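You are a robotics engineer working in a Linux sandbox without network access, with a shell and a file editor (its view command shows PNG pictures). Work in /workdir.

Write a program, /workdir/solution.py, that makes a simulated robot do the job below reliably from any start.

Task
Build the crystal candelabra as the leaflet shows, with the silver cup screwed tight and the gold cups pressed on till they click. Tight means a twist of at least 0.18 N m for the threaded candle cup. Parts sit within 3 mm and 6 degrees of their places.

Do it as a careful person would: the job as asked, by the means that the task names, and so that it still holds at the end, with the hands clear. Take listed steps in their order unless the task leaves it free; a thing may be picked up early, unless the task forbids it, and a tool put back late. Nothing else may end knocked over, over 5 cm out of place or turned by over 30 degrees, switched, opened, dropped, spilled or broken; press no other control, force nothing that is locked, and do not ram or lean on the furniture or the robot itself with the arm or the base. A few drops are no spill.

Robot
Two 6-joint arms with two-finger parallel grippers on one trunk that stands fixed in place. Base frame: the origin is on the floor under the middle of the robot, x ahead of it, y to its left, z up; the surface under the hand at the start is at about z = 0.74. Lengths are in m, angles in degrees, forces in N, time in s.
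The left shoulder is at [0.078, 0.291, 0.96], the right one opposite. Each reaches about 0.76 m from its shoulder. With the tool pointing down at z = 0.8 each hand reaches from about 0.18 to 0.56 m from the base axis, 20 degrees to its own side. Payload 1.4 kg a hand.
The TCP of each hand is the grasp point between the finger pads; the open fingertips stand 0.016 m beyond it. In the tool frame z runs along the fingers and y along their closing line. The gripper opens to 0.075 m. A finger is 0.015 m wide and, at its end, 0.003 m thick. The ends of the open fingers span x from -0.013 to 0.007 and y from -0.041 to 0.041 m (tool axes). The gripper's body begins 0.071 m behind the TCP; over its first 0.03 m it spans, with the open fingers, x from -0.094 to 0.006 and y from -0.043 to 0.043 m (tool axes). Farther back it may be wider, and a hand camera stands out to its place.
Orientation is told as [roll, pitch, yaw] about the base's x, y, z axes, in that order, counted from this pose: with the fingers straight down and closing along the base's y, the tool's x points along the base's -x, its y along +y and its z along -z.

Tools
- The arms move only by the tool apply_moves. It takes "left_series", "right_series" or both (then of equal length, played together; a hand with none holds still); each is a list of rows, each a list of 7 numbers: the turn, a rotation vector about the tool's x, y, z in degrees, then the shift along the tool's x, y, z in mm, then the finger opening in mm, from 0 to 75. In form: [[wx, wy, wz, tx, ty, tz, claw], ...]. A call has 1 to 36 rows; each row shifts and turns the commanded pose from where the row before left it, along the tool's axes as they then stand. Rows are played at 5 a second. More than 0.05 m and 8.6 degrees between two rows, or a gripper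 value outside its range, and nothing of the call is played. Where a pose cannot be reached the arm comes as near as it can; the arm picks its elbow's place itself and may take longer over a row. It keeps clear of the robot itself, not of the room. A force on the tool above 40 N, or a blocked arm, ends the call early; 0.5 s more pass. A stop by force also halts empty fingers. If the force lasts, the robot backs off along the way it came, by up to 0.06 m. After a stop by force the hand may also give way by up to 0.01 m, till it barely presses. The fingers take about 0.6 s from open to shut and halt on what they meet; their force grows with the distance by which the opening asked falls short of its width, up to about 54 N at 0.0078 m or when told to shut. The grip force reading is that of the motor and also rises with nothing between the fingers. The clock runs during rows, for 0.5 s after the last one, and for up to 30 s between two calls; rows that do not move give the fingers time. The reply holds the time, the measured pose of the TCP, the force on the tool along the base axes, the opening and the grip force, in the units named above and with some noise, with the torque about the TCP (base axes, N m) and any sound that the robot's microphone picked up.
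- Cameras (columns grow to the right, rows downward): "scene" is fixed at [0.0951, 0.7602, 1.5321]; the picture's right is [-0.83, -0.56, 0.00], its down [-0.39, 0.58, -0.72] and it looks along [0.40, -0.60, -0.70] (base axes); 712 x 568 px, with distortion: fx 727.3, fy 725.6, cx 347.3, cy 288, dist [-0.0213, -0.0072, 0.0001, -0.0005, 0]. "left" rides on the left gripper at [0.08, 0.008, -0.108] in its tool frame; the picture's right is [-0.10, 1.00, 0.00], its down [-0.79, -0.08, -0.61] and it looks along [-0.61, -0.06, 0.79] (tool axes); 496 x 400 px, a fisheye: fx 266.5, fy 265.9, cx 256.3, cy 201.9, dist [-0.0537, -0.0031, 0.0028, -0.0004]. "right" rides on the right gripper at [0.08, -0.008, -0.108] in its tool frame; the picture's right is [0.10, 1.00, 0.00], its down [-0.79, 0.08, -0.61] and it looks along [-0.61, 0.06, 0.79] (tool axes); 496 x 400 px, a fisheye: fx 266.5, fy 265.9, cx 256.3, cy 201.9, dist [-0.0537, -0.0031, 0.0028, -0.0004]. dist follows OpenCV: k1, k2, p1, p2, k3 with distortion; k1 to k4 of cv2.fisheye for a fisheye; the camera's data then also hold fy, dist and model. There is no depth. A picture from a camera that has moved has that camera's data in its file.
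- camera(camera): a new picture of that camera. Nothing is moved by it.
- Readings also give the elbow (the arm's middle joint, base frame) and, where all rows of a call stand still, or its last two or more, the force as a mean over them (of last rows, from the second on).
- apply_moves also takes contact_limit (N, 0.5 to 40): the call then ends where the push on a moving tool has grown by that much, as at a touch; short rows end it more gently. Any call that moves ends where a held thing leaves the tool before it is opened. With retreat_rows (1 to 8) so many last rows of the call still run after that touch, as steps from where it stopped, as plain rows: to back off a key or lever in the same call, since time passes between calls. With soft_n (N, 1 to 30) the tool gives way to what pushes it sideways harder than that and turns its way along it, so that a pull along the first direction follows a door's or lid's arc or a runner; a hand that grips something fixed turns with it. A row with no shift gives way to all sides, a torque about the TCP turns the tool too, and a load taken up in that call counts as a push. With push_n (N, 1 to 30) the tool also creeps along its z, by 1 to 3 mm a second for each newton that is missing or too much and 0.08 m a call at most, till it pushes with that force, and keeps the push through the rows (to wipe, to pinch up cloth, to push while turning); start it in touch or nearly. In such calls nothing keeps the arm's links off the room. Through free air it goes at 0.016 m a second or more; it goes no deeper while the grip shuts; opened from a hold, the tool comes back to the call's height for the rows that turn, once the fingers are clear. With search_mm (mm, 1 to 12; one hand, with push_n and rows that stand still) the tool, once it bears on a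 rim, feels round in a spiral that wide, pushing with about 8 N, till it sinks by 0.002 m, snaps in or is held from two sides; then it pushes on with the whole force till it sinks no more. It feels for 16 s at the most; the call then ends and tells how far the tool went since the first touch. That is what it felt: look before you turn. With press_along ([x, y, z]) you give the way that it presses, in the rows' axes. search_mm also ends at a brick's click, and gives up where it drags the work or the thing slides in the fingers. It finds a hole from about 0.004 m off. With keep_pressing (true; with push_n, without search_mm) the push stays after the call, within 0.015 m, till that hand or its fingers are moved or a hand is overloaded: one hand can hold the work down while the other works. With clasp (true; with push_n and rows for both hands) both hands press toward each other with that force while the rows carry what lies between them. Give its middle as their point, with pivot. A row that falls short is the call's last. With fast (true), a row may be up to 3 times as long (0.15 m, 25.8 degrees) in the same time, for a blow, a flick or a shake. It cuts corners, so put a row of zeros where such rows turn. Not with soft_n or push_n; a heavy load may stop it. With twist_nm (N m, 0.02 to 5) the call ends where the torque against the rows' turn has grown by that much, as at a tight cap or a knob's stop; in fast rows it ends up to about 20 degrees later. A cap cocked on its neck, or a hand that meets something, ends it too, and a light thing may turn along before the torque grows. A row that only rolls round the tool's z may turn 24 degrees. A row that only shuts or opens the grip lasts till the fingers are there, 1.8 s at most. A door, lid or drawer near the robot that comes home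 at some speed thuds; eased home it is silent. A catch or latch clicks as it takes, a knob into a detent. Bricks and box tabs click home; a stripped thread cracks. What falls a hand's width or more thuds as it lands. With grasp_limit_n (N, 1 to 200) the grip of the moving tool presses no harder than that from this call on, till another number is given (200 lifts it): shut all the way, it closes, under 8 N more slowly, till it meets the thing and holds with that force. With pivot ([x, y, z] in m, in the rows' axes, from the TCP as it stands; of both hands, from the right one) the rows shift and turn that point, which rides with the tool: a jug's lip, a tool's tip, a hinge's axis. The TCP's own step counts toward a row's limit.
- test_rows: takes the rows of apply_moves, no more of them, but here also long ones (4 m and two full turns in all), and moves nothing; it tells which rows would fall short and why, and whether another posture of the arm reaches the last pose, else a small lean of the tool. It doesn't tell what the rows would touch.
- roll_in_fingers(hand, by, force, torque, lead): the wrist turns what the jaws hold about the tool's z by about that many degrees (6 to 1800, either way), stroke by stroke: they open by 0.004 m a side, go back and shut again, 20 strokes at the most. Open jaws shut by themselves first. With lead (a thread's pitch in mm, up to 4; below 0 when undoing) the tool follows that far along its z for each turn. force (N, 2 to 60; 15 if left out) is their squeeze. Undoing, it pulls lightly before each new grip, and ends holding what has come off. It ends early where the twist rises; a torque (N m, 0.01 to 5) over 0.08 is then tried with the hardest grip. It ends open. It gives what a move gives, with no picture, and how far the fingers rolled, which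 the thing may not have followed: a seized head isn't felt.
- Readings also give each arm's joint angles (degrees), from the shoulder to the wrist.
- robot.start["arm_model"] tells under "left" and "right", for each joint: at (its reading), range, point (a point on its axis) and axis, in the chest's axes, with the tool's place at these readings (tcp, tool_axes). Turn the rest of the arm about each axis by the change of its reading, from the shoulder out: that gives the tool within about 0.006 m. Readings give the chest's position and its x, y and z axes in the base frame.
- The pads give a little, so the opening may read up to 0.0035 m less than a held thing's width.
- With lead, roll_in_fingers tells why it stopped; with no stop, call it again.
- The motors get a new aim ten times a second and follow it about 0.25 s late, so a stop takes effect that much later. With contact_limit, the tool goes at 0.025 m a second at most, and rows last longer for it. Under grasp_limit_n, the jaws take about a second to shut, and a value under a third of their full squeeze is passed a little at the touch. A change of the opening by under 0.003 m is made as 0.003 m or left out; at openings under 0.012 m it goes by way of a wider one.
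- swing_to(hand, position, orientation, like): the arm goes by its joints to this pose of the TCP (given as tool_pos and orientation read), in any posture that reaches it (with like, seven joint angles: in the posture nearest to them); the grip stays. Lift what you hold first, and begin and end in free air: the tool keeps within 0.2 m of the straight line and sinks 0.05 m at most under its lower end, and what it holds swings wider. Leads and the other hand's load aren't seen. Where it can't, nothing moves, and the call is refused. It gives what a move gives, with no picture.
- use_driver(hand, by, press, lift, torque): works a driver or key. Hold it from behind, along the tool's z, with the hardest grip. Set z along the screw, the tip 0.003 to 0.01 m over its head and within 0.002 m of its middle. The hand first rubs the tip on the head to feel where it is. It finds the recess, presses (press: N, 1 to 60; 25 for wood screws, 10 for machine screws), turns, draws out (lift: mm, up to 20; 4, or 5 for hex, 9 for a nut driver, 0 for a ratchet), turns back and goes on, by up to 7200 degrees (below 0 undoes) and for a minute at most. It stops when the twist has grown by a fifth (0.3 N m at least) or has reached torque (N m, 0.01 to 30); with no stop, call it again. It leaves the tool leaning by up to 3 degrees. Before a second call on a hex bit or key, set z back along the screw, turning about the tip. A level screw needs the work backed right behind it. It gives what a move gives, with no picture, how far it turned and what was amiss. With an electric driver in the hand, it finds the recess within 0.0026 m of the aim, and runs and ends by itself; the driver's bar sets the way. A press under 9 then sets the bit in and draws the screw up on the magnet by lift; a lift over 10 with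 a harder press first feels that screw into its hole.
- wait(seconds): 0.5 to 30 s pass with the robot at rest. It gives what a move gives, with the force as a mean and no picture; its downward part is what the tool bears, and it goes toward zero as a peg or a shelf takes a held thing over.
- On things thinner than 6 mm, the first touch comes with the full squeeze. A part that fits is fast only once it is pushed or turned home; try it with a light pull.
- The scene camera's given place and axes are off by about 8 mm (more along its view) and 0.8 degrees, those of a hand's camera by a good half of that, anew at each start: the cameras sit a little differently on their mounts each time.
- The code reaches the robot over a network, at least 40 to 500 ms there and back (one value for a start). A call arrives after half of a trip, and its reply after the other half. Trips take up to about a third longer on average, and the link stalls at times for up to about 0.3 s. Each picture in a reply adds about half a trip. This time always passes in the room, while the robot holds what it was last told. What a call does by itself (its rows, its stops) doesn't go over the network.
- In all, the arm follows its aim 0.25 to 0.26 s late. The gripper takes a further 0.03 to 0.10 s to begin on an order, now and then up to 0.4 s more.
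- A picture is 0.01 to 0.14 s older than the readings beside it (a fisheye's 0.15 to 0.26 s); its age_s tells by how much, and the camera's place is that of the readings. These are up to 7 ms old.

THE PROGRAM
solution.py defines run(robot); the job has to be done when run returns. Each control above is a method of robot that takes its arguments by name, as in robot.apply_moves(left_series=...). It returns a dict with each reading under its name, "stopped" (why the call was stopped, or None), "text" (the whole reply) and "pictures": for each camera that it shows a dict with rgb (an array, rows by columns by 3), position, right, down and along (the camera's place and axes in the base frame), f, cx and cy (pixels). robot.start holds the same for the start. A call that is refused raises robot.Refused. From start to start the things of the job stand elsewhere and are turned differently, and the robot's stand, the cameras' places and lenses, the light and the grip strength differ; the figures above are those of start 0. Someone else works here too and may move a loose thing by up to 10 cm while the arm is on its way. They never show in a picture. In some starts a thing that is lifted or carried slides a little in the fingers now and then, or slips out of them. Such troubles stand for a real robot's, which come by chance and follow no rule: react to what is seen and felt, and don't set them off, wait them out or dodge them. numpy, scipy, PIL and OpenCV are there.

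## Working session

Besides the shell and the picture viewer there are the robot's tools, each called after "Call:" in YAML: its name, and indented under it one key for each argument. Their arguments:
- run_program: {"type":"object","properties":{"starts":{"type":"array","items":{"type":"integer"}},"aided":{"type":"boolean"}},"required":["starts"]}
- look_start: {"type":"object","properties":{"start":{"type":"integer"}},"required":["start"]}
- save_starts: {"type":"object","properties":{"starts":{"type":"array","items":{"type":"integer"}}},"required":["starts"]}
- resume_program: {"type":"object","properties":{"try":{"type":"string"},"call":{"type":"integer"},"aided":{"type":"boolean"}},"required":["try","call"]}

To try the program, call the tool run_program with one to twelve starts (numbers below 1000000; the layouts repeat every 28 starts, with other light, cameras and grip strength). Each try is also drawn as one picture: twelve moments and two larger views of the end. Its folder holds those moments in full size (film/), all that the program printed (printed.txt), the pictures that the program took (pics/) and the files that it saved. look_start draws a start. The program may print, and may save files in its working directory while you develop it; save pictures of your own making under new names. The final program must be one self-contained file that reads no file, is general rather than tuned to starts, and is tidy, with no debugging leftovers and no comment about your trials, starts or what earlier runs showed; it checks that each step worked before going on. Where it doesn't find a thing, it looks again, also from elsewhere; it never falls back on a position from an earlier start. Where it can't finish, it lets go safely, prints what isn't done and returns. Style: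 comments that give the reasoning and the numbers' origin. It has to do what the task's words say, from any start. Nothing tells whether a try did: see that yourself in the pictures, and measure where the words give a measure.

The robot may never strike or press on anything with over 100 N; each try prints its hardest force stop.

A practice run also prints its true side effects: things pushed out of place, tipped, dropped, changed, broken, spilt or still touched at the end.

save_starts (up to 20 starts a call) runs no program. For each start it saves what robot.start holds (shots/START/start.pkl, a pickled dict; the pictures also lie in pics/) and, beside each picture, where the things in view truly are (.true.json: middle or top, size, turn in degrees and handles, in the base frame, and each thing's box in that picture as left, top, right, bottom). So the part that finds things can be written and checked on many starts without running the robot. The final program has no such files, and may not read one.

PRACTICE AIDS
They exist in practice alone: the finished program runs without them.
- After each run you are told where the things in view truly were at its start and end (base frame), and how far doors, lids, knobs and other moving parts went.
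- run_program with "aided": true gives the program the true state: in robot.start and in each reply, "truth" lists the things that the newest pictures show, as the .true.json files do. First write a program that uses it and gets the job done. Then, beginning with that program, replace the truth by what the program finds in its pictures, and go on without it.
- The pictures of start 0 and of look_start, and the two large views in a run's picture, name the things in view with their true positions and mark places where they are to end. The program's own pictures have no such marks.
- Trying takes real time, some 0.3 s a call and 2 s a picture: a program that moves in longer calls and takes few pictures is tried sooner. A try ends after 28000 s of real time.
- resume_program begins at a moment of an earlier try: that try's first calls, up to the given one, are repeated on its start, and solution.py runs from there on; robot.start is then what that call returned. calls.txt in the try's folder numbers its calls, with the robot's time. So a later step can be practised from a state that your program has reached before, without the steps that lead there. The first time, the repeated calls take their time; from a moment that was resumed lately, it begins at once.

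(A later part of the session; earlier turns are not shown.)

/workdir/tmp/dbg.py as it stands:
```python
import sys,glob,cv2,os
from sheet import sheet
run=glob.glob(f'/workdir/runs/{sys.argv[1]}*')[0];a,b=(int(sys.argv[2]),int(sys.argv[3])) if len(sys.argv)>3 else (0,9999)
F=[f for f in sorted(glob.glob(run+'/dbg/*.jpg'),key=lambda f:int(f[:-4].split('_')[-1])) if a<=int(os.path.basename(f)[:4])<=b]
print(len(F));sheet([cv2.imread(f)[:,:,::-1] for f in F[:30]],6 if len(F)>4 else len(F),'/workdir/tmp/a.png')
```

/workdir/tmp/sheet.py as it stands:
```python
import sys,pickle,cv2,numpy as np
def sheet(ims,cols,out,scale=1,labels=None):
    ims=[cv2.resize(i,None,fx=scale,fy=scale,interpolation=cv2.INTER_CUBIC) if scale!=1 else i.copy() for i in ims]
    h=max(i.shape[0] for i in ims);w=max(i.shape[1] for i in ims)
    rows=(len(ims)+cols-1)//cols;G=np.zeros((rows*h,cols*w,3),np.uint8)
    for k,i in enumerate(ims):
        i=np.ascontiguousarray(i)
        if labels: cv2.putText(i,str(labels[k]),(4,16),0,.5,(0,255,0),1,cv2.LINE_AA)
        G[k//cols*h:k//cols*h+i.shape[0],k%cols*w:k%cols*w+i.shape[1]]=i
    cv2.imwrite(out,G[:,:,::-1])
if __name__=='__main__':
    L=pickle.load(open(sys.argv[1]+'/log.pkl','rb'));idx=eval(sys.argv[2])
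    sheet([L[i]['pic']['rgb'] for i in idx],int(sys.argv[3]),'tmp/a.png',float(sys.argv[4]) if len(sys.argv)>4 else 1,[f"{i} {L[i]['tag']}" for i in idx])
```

Call:
resume_program:
  try: "011_start0"
  call: 27

```text
start 0: the program ran to its end; ended at 220 s after 100 calls; force stops 1, the hardest at 44 N; side effects: none; picture: runs/012_start0/film.png
truly, at the start (base frame, m): candelabra foot middle [0.593, 0.098, 0.825], turned 177.0 degrees; large crystal ball middle [0.558, 0.48, 0.757], turned 179.0 degrees; spacer ring middle [0.503, -0.009, 0.747], turned 154.0 degrees; large crystal ball middle [0.494, -0.072, 0.757], turned -54.0 degrees; cross arm middle [0.375, 0.275, 0.761], turned -90.0 degrees; small crystal ball middle [0.494, 0.473, 0.755], turned 12.0 degrees; drip dish middle [0.405, -0.082, 0.746], turned 130.0 degrees; drip dish middle [0.264, -0.048, 0.746], turned -59.0 degrees; drip dish middle [0.314, -0.134, 0.746], turned -173.0 degrees; taper candle middle [0.579, -0.202, 0.798], turned -92.0 degrees; taper candle middle [0.577, -0.263, 0.798], turned -92.0 degrees; taper candle middle [0.574, -0.325, 0.798], turned -92.0 degrees; crystal drop middle [0.505, 0.294, 0.746], turned -125.0 degrees; crystal drop middle [0.456, 0.045, 0.746], turned 74.0 degrees; crystal drop middle [0.727, 0.462, 0.746], turned -122.0 degrees; crystal drop middle [0.627, 0.453, 0.746], turned 91.0 degrees
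truly, at the end (base frame, m): candelabra foot middle [0.35, 0.01, 0.825], turned 156.0 degrees; large crystal ball middle [0.542, -0.025, 0.76], turned -58.0 degrees; spacer ring middle [0.346, 0.158, 0.747], turned -138.0 degrees; large crystal ball middle [0.364, 0.126, 0.757], turned -4.0 degrees; cross arm middle [0.306, 0.033, 0.776], turned -79.0 degrees; small crystal ball middle [0.494, 0.473, 0.755], turned 12.0 degrees; drip dish middle [0.405, -0.082, 0.746], turned 130.0 degrees; drip dish middle [0.264, -0.048, 0.746], turned -59.0 degrees; drip dish middle [0.314, -0.134, 0.746], turned -173.0 degrees; taper candle middle [0.579, -0.202, 0.798], turned -92.0 degrees; taper candle middle [0.577, -0.263, 0.798], turned -92.0 degrees; taper candle middle [0.574, -0.325, 0.798], turned -92.0 degrees; crystal drop middle [0.505, 0.294, 0.746], turned -125.0 degrees; crystal drop middle [0.456, 0.045, 0.746], turned 74.0 degrees; crystal drop middle [0.727, 0.462, 0.746], turned -122.0 degrees; crystal drop middle [0.627, 0.453, 0.746], turned 91.0 degrees
 stopped in row 7 (left hand): the held thing left the tool; the commanded pose is now the measured one
   at [-42.78  25.68 -25.78]
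   down: lag [0. 0. 0.] jlag [0. 0. 0. 0. 0. 0.] tau [ 0.27  0.22  0.08 -0.  ] F [-1.2  2.   1. ] gap 18.4
   fit@[101, 102] large ball s=0.07 n=255 d=[ 0.2   0.49 -1.34] r=[-0.48 -0.05  0.  ]
   SEATED large ball [ 0.21  0.35 -1.34] 0.5 z 73.8
== checkpoint ball2 at call 102 t=176.3
##### arm
PLAN cross arm 2.86 left 1 6 [ 2.  0. 12.] False 2.7
   fit@[104] cross arm s=0.47 n=2397 d=[ 0.72  1.72 -0.19] r=[0.  0.  0.3]
   lifted: lag [ 3.43 -0.14  0.99] jlag [-0.   -0.01 -0.34 -0.25 -0.    0.13] tau [ 1.21  0.61 -0.2   0.01] F [ 0.7 -0.6 -2. ] gap 11.6
   fit@[109] cross arm s=0.41 n=2670 d=[ 0.01  0.59 -0.33] r=[0.14 0.36 0.23]
   above: lag [ 1.72 -0.33 -1.14] jlag [-0.12  0.22 -0.17 -0.2   0.67 -0.34] tau [ 1.53  0.82 -0.18  0.11] F [ 0.7 -0.6 -0.9] gap 11.6
   fit@[113, 114] cross arm s=0.37 n=4024 d=[0.31 0.13 0.07] r=[-0.02 -0.02  0.01]; foot s=0.26 n=102 d=[-0.92  0.41 -0.05] r=[0. 0. 0.]
   fit@[116, 117] cross arm s=0.39 n=4067 d=[-0.11 -0.3   0.26] r=[-0.28 -0.02 -0.13]; foot s=0.27 n=74 d=[-1.25  0.52 -0.02] r=[0. 0. 0.]
   off [0.34 0.38 3.92]
   off [0.18 0.23 4.06]
   in [ 0.09 -0.37 -3.68]
   in: lag [ 1.47 -1.13 -1.01] jlag [-0.12 -0.08  0.3  -0.7   0.35 -0.2 ] tau [ 1.53  0.84 -0.17  0.1 ] F [ 4.1 -1.7  3.6] gap 11.6
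   can go to 0.0 above the seat
   at [-0.94 -0.53 39.99]
   down: lag [  2.42  -0.78 -10.75] jlag [-0.26  1.    0.73 -1.55  0.98 -0.14] tau [ 1.52  0.85 -0.16  0.11] F [ 4.1  0.5 18.3] gap 11.6
   at [-6.37  0.04 24.66]
   down: lag [  8.85  -1.01 -24.88] jlag [-0.45  2.27  1.63 -4.34  2.82 -0.3 ] tau [ 1.51  0.82 -0.18  0.13] F [ 3.7  4.4 37.5] gap 11.6
   [122] apply_moves: stops so far: 1, the hardest at 44 N | stopped in row 3 (left hand): the force on the tool passed its limit at 44 N (the readings are from after the stop); the commanded pose is now the measured one
   at [-11.93   0.04  24.23]
   down: lag [0. 0. 0.] jlag [0. 0. 0. 0. 0. 0.] tau [ 1.49  0.8  -0.2   0.14] F [-2.4  1.3  4.6] gap 11.6
   [123] apply_moves: stops so far: 1, the hardest at 44 N
   [124] apply_moves: stops so far: 1, the hardest at 44 N
   [125] apply_moves: stops so far: 1, the hardest at 44 N
   fit@[126, 127] cross arm s=0.03 n=3261 d=[ 0.32  0.22 -2.  ] r=[ 0.31 -2.75 -2.16]
   SEATED cross arm [ 1.32  0.31 -1.98] 2.8 z 107.1
== checkpoint arm at call 127 t=218.8
robot time spent 88.0320656299591 19.3812911
```

```bash
cd /workdir && head -62 runs/012_start0/printed.txt | cut -c1-190; python3 tmp/dbg.py 012 0 100
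```

```text
##### ball1
PLAN large ball 0.34 right 0 48 [0. 0. 6.] False 2.9
   fit@[29] large ball s=0.52 n=203 d=[-0.64 -0.11 -0.33] r=[0. 0. 0.]
   lifted: lag [-1.13 -1.05 -0.43] jlag [-0.01 -0.15  0.1   0.39 -0.14  0.15] tau [0.37 0.25 0.12 0.  ] F [ 2.1  0.7 -2.3] gap 40.5
   fit@[35] large ball s=0.57 n=186 d=[0.67 0.95 0.63] r=[-0.29  0.55 -0.  ]
   above: lag [-0.97 -1.25 -1.34] jlag [-0.1  -0.02  0.05  0.42  0.25 -0.09] tau [ 0.33  0.32  0.12 -0.  ] F [1.6 1.5 0. ] gap 40.5
   fit@[38, 39] large ball s=0.48 n=338 d=[ 0.32  0.33 -0.28] r=[-0.24 -0.03 -0.  ]; foot s=0.40 n=280 d=[ 2.35 -0.67 -0.43] r=[0. 0. 0.]
   fit@[41, 42] large ball s=0.44 n=333 d=[-0.27 -0.02  0.07] r=[0.25 0.06 0.01]; foot s=0.36 n=286 d=[ 1.86  0.07 -0.11] r=[0. 0. 0.]
   off [-0.99 -2.27  5.22]
   off [-0.38  0.18  3.19]
   in [ 0.22  0.82 -3.81]
   in: lag [-0.13 -0.66 -2.23] jlag [-0.15  0.07  0.52 -0.64  0.29 -0.  ] tau [ 0.33  0.31  0.13 -0.  ] F [ 0.9 -0.4  1.7] gap 40.5
   can go to 44.07518837466551 above the seat
   at [ 11.28  13.88 128.65]
   down: lag [ -9.96 -12.24 -19.58] jlag [ 0.04  0.56  0.02  5.09 -0.42  0.18] tau [ 0.34  0.31  0.14 -0.  ] F [1.5 2.6 4.4] gap 40.1
   at [  3.14  11.37 103.44]
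   down: lag [-12.72 -22.55 -24.78] jlag [-0.24  0.4   0.33  7.15 -1.18 -0.31] tau [ 0.34  0.3   0.13 -0.  ] F [3.5 6.9 1.3] gap 39.8
   at [-1.04  9.57 77.38]
   down: lag [-11.66 -31.06 -29.07] jlag [-0.34  0.5   0.36  8.6  -3.08 -0.87] tau [ 0.33  0.28  0.13 -0.  ] F [1.2 8.4 3.2] gap 39.8
   at [-1.67 -2.25 43.31]
   down: lag [-10.4  -29.1  -24.86] jlag [-0.12  0.49  0.39  7.42 -3.6  -0.89] tau [ 0.33  0.26  0.12 -0.  ] F [2.1 7.7 2.3] gap 39.8
   fit@[51, 52] large ball s=0.03 n=290 d=[-0.1   0.04 -2.01] r=[0.03 0.15 0.  ]
   SEATED large ball [-0.14  0.05 -2.01] 0.2 z 25.1
== checkpoint ball1 at call 52 t=81.7
##### ring
PLAN spacer ring 3.55 right 0 6 [ 2.  0. 12.] False 6.2
   fit@[54] spacer ring s=0.40 n=164 d=[ 1.47  0.78 -0.17] r=[0. 0. 0.]
   lifted: lag [0.52 1.1  0.72] jlag [ 0.03  0.6  -1.35  0.77  0.14  0.22] tau [ 0.2   0.1  -0.   -0.01] F [-6.5 -3.3  0.5] gap 26.2
   fit@[59] spacer ring s=0.19 n=141 d=[-0.77  1.11 -1.28] r=[ 0.31  0.24 -0.  ]
   above: lag [-0.47  0.09 -0.98] jlag [-0.04 -0.06  0.33 -0.21  0.31 -0.27] tau [ 0.16  0.09 -0.01  0.  ] F [-3.4 -3.4 -2.4] gap 26.2
   fit@[62, 63] spacer ring s=0.33 n=221 d=[1.41 1.24 0.5 ] r=[ 0.12 -0.11  0.02]; foot s=0.20 n=232 d=[-2.56 -2.26  0.04] r=[0. 0. 0.]
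   fit@[65, 66] spacer ring s=0.36 n=222 d=[-0.46  0.01 -0.83] r=[ 0.38 -0.54  0.  ]; foot s=0.27 n=165 d=[-2.27 -2.45  0.55] r=[0. 0. 0.]
   off [-1.24 -0.98  1.  ]
   off [1.07 1.57 6.31]
   off [-0.18  0.29  2.94]
   in [-1.75 -2.11 -6.43]
   in: lag [0.74 1.54 0.93] jlag [ 0.14 -0.06 -0.13 -0.26 -0.21  0.01] tau [ 0.16  0.09 -0.01 -0.  ] F [3.  3.8 0.9] gap 26.2
   can go to 32.91920572727203 above the seat
   at [-0.37  0.37 76.09]
   down: lag [1.14 1.09 0.96] jlag [-0.01 -0.36  0.37 -0.67 -0.05  0.05] tau [ 0.16  0.09 -0.01  0.  ] F [ 0.   0.4 -0.5] gap 26.2
   at [ 1.19  0.64 49.38]
   down: lag [ 0.02  0.52 -2.39] jlag [-0.   -0.09  0.69 -0.86  0.13 -0.03] tau [ 0.16  0.09 -0.01  0.  ] F [ 0.6 -0.4  1.6] gap 26.2
   at [ 0.88 -0.45 32.36]
   down: lag [-0.83  0.95 -1.8 ] jlag [ 0.05 -0.14  0.66 -0.78  0.29  0.03] tau [ 0.16  0.09 -0.01  0.  ] F [0.3 0.1 0.5] gap 26.2
   fit@[75, 76] spacer ring s=0.06 n=242 d=[-0.1   0.04  0.43] r=[-0.11 -0.32  0.  ]
   SEATED spacer ring [-0.06  0.03  0.43] 0.3 z 61.5
== checkpoint ring at call 76 t=124.3
##### ball2
PLAN large ball 0.34 left 0 42 [0. 0. 6.] False 1.7
   fit@[80] large ball s=0.29 n=212 d=[-0.09  1.67 -0.19] r=[0. 0. 0.]
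   lifted: lag [-2.31  0.83  1.14] jlag [ 0.08 -0.4   0.27  0.39  0.28  0.05] tau [0.41 0.26 0.1  0.01] F [ 2.2  2.2 -1.5] gap 40.5
   fit@[85] large ball s=0.53 n=192 d=[ 0.4   0.69 -0.94] r=[ 0.04 -0.33 -0.03]
   above: lag [-0.53  0.81 -1.05] jlag [ 0.04  0.08 -0.    0.26  0.08 -0.37] tau [ 0.31  0.3   0.11 -0.  ] F [ 0.3  0.9 -0.9] gap 40.5
   fit@[88, 89] large ball s=0.36 n=347 d=[-1.01  0.51  0.84] r=[2.78 2.79 0.01]; foot s=0.12 n=277 d=[ 2.3  -1.44 -0.48] r=[0. 0. 0.]
   fit@[91, 92] large ball s=0.39 n=341 d=[-0.58  0.22  0.13] r=[1.15 1.27 0.  ]; foot s=0.21 n=286 d=[ 1.75 -1.6  -0.08] r=[0. 0. 0.]
   off [-0.26  1.72  5.02]
   off [-0.48  0.06  3.29]
   in [-0.03 -0.21 -3.37]
   in: lag [-0.33  0.07 -2.39] jlag [-0.02  0.26  0.2  -0.27  0.04 -0.15] tau [ 0.31  0.31  0.12 -0.  ] F [ 0.2 -0.5  1.4] gap 40.5
   can go to 3.2590588493531802 above the seat
   at [16.74 -5.71 78.49]
   down: lag [-15.9    5.25 -16.08] jlag [-0.11  0.57  0.13  4.23 -2.04 -0.22] tau [ 0.32  0.31  0.13 -0.01] F [2.3 0.9 4.8] gap 40.5
22
```

View /workdir/tmp/a.png

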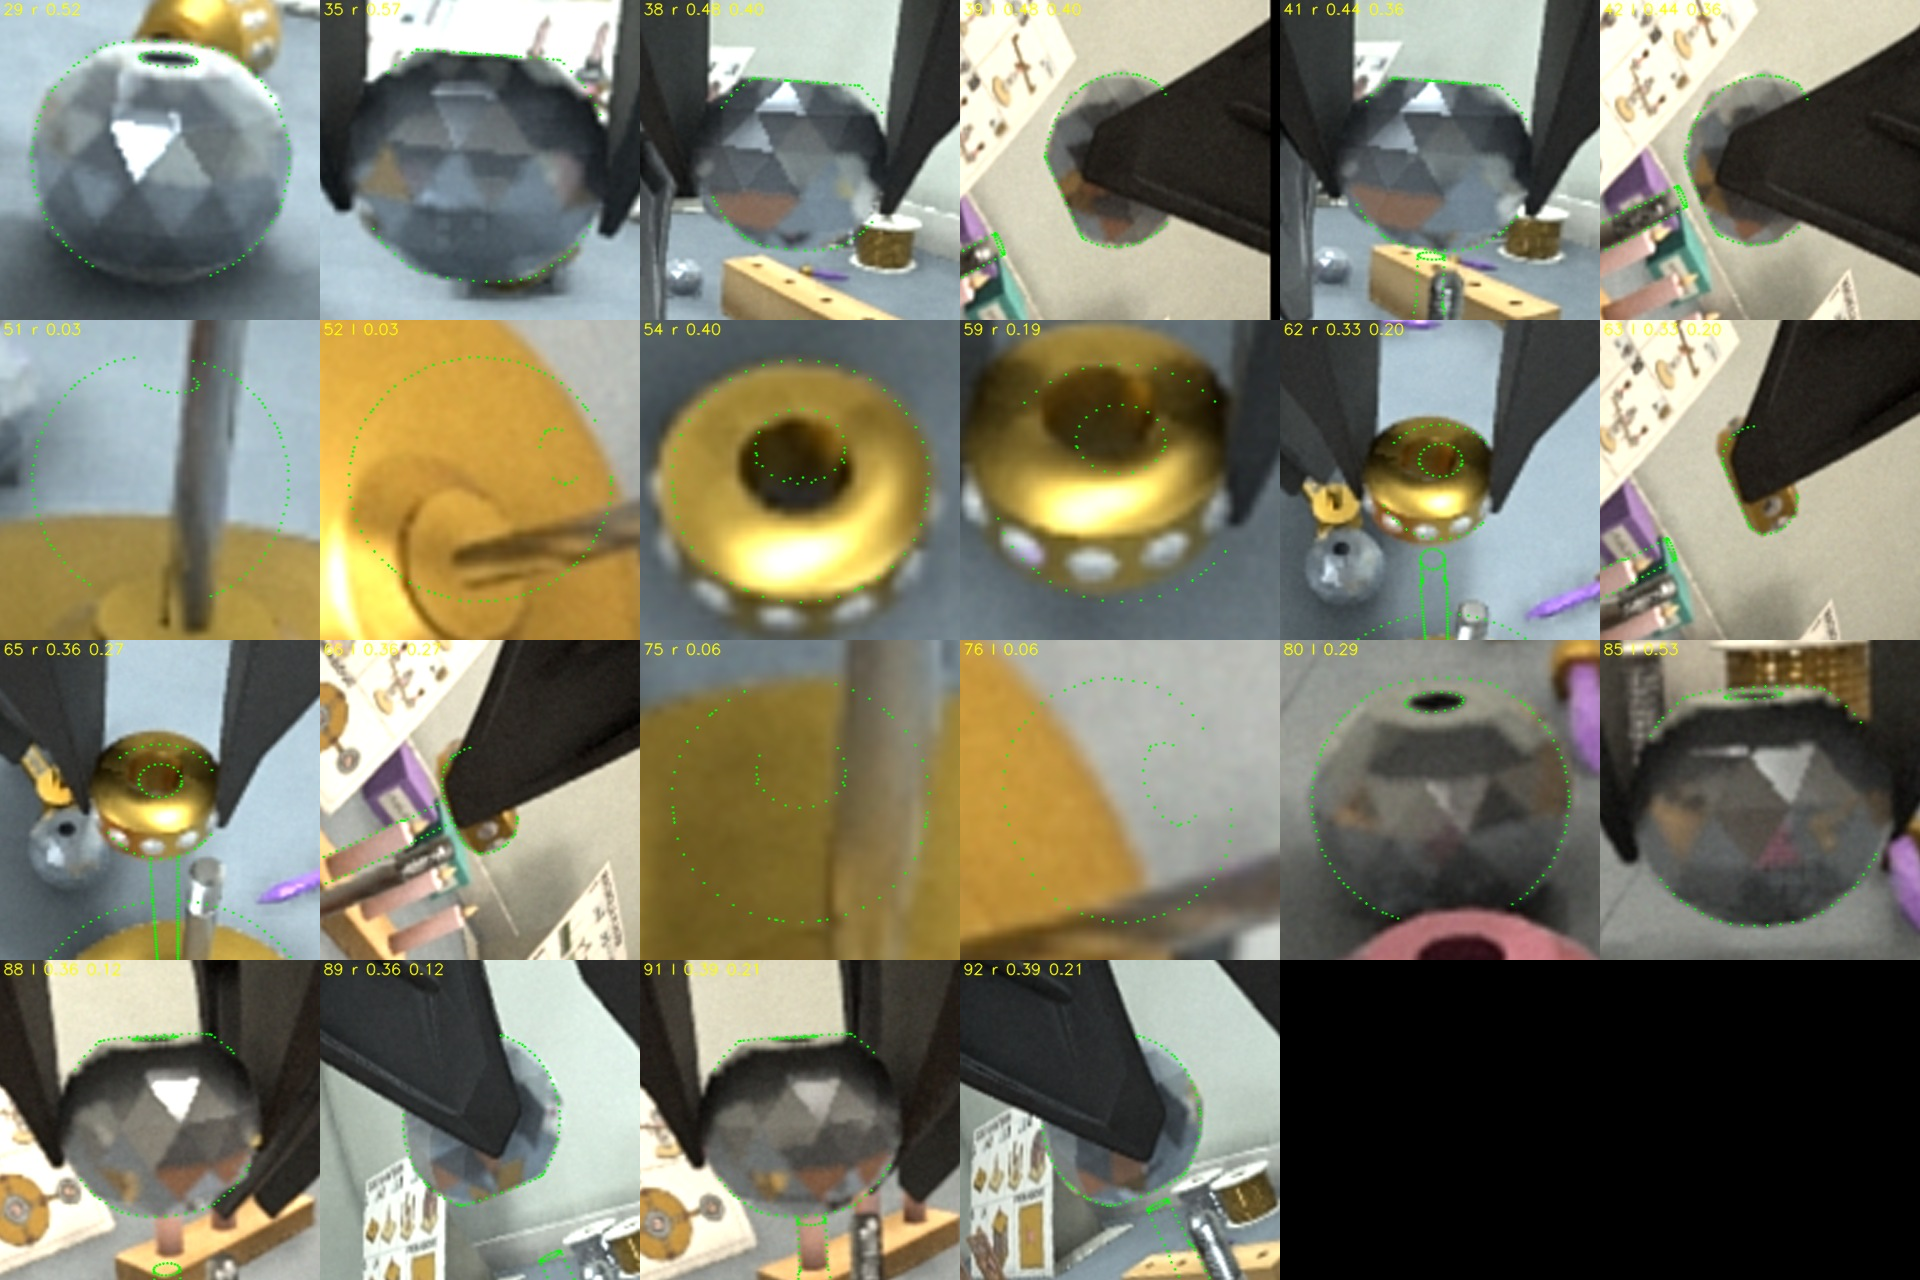

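```bash
cd /workdir && ls && wc -l src/*
```

```text
pics
runs
shots
solution.py
src
start0
tmp
   11 src/00_head.py
  255 src/10_kin.py
   68 src/20_cam.py
  176 src/30_shapes.py
   59 src/32_parts.py
  161 src/40_fit.py
  115 src/45_calib.py
  216 src/50_motion.py
   60 src/55_grips.py
  201 src/60_rig.py
  125 src/65_skills.py
   78 src/x_base.py
   68 src/x_dev.py
 1593 total
```

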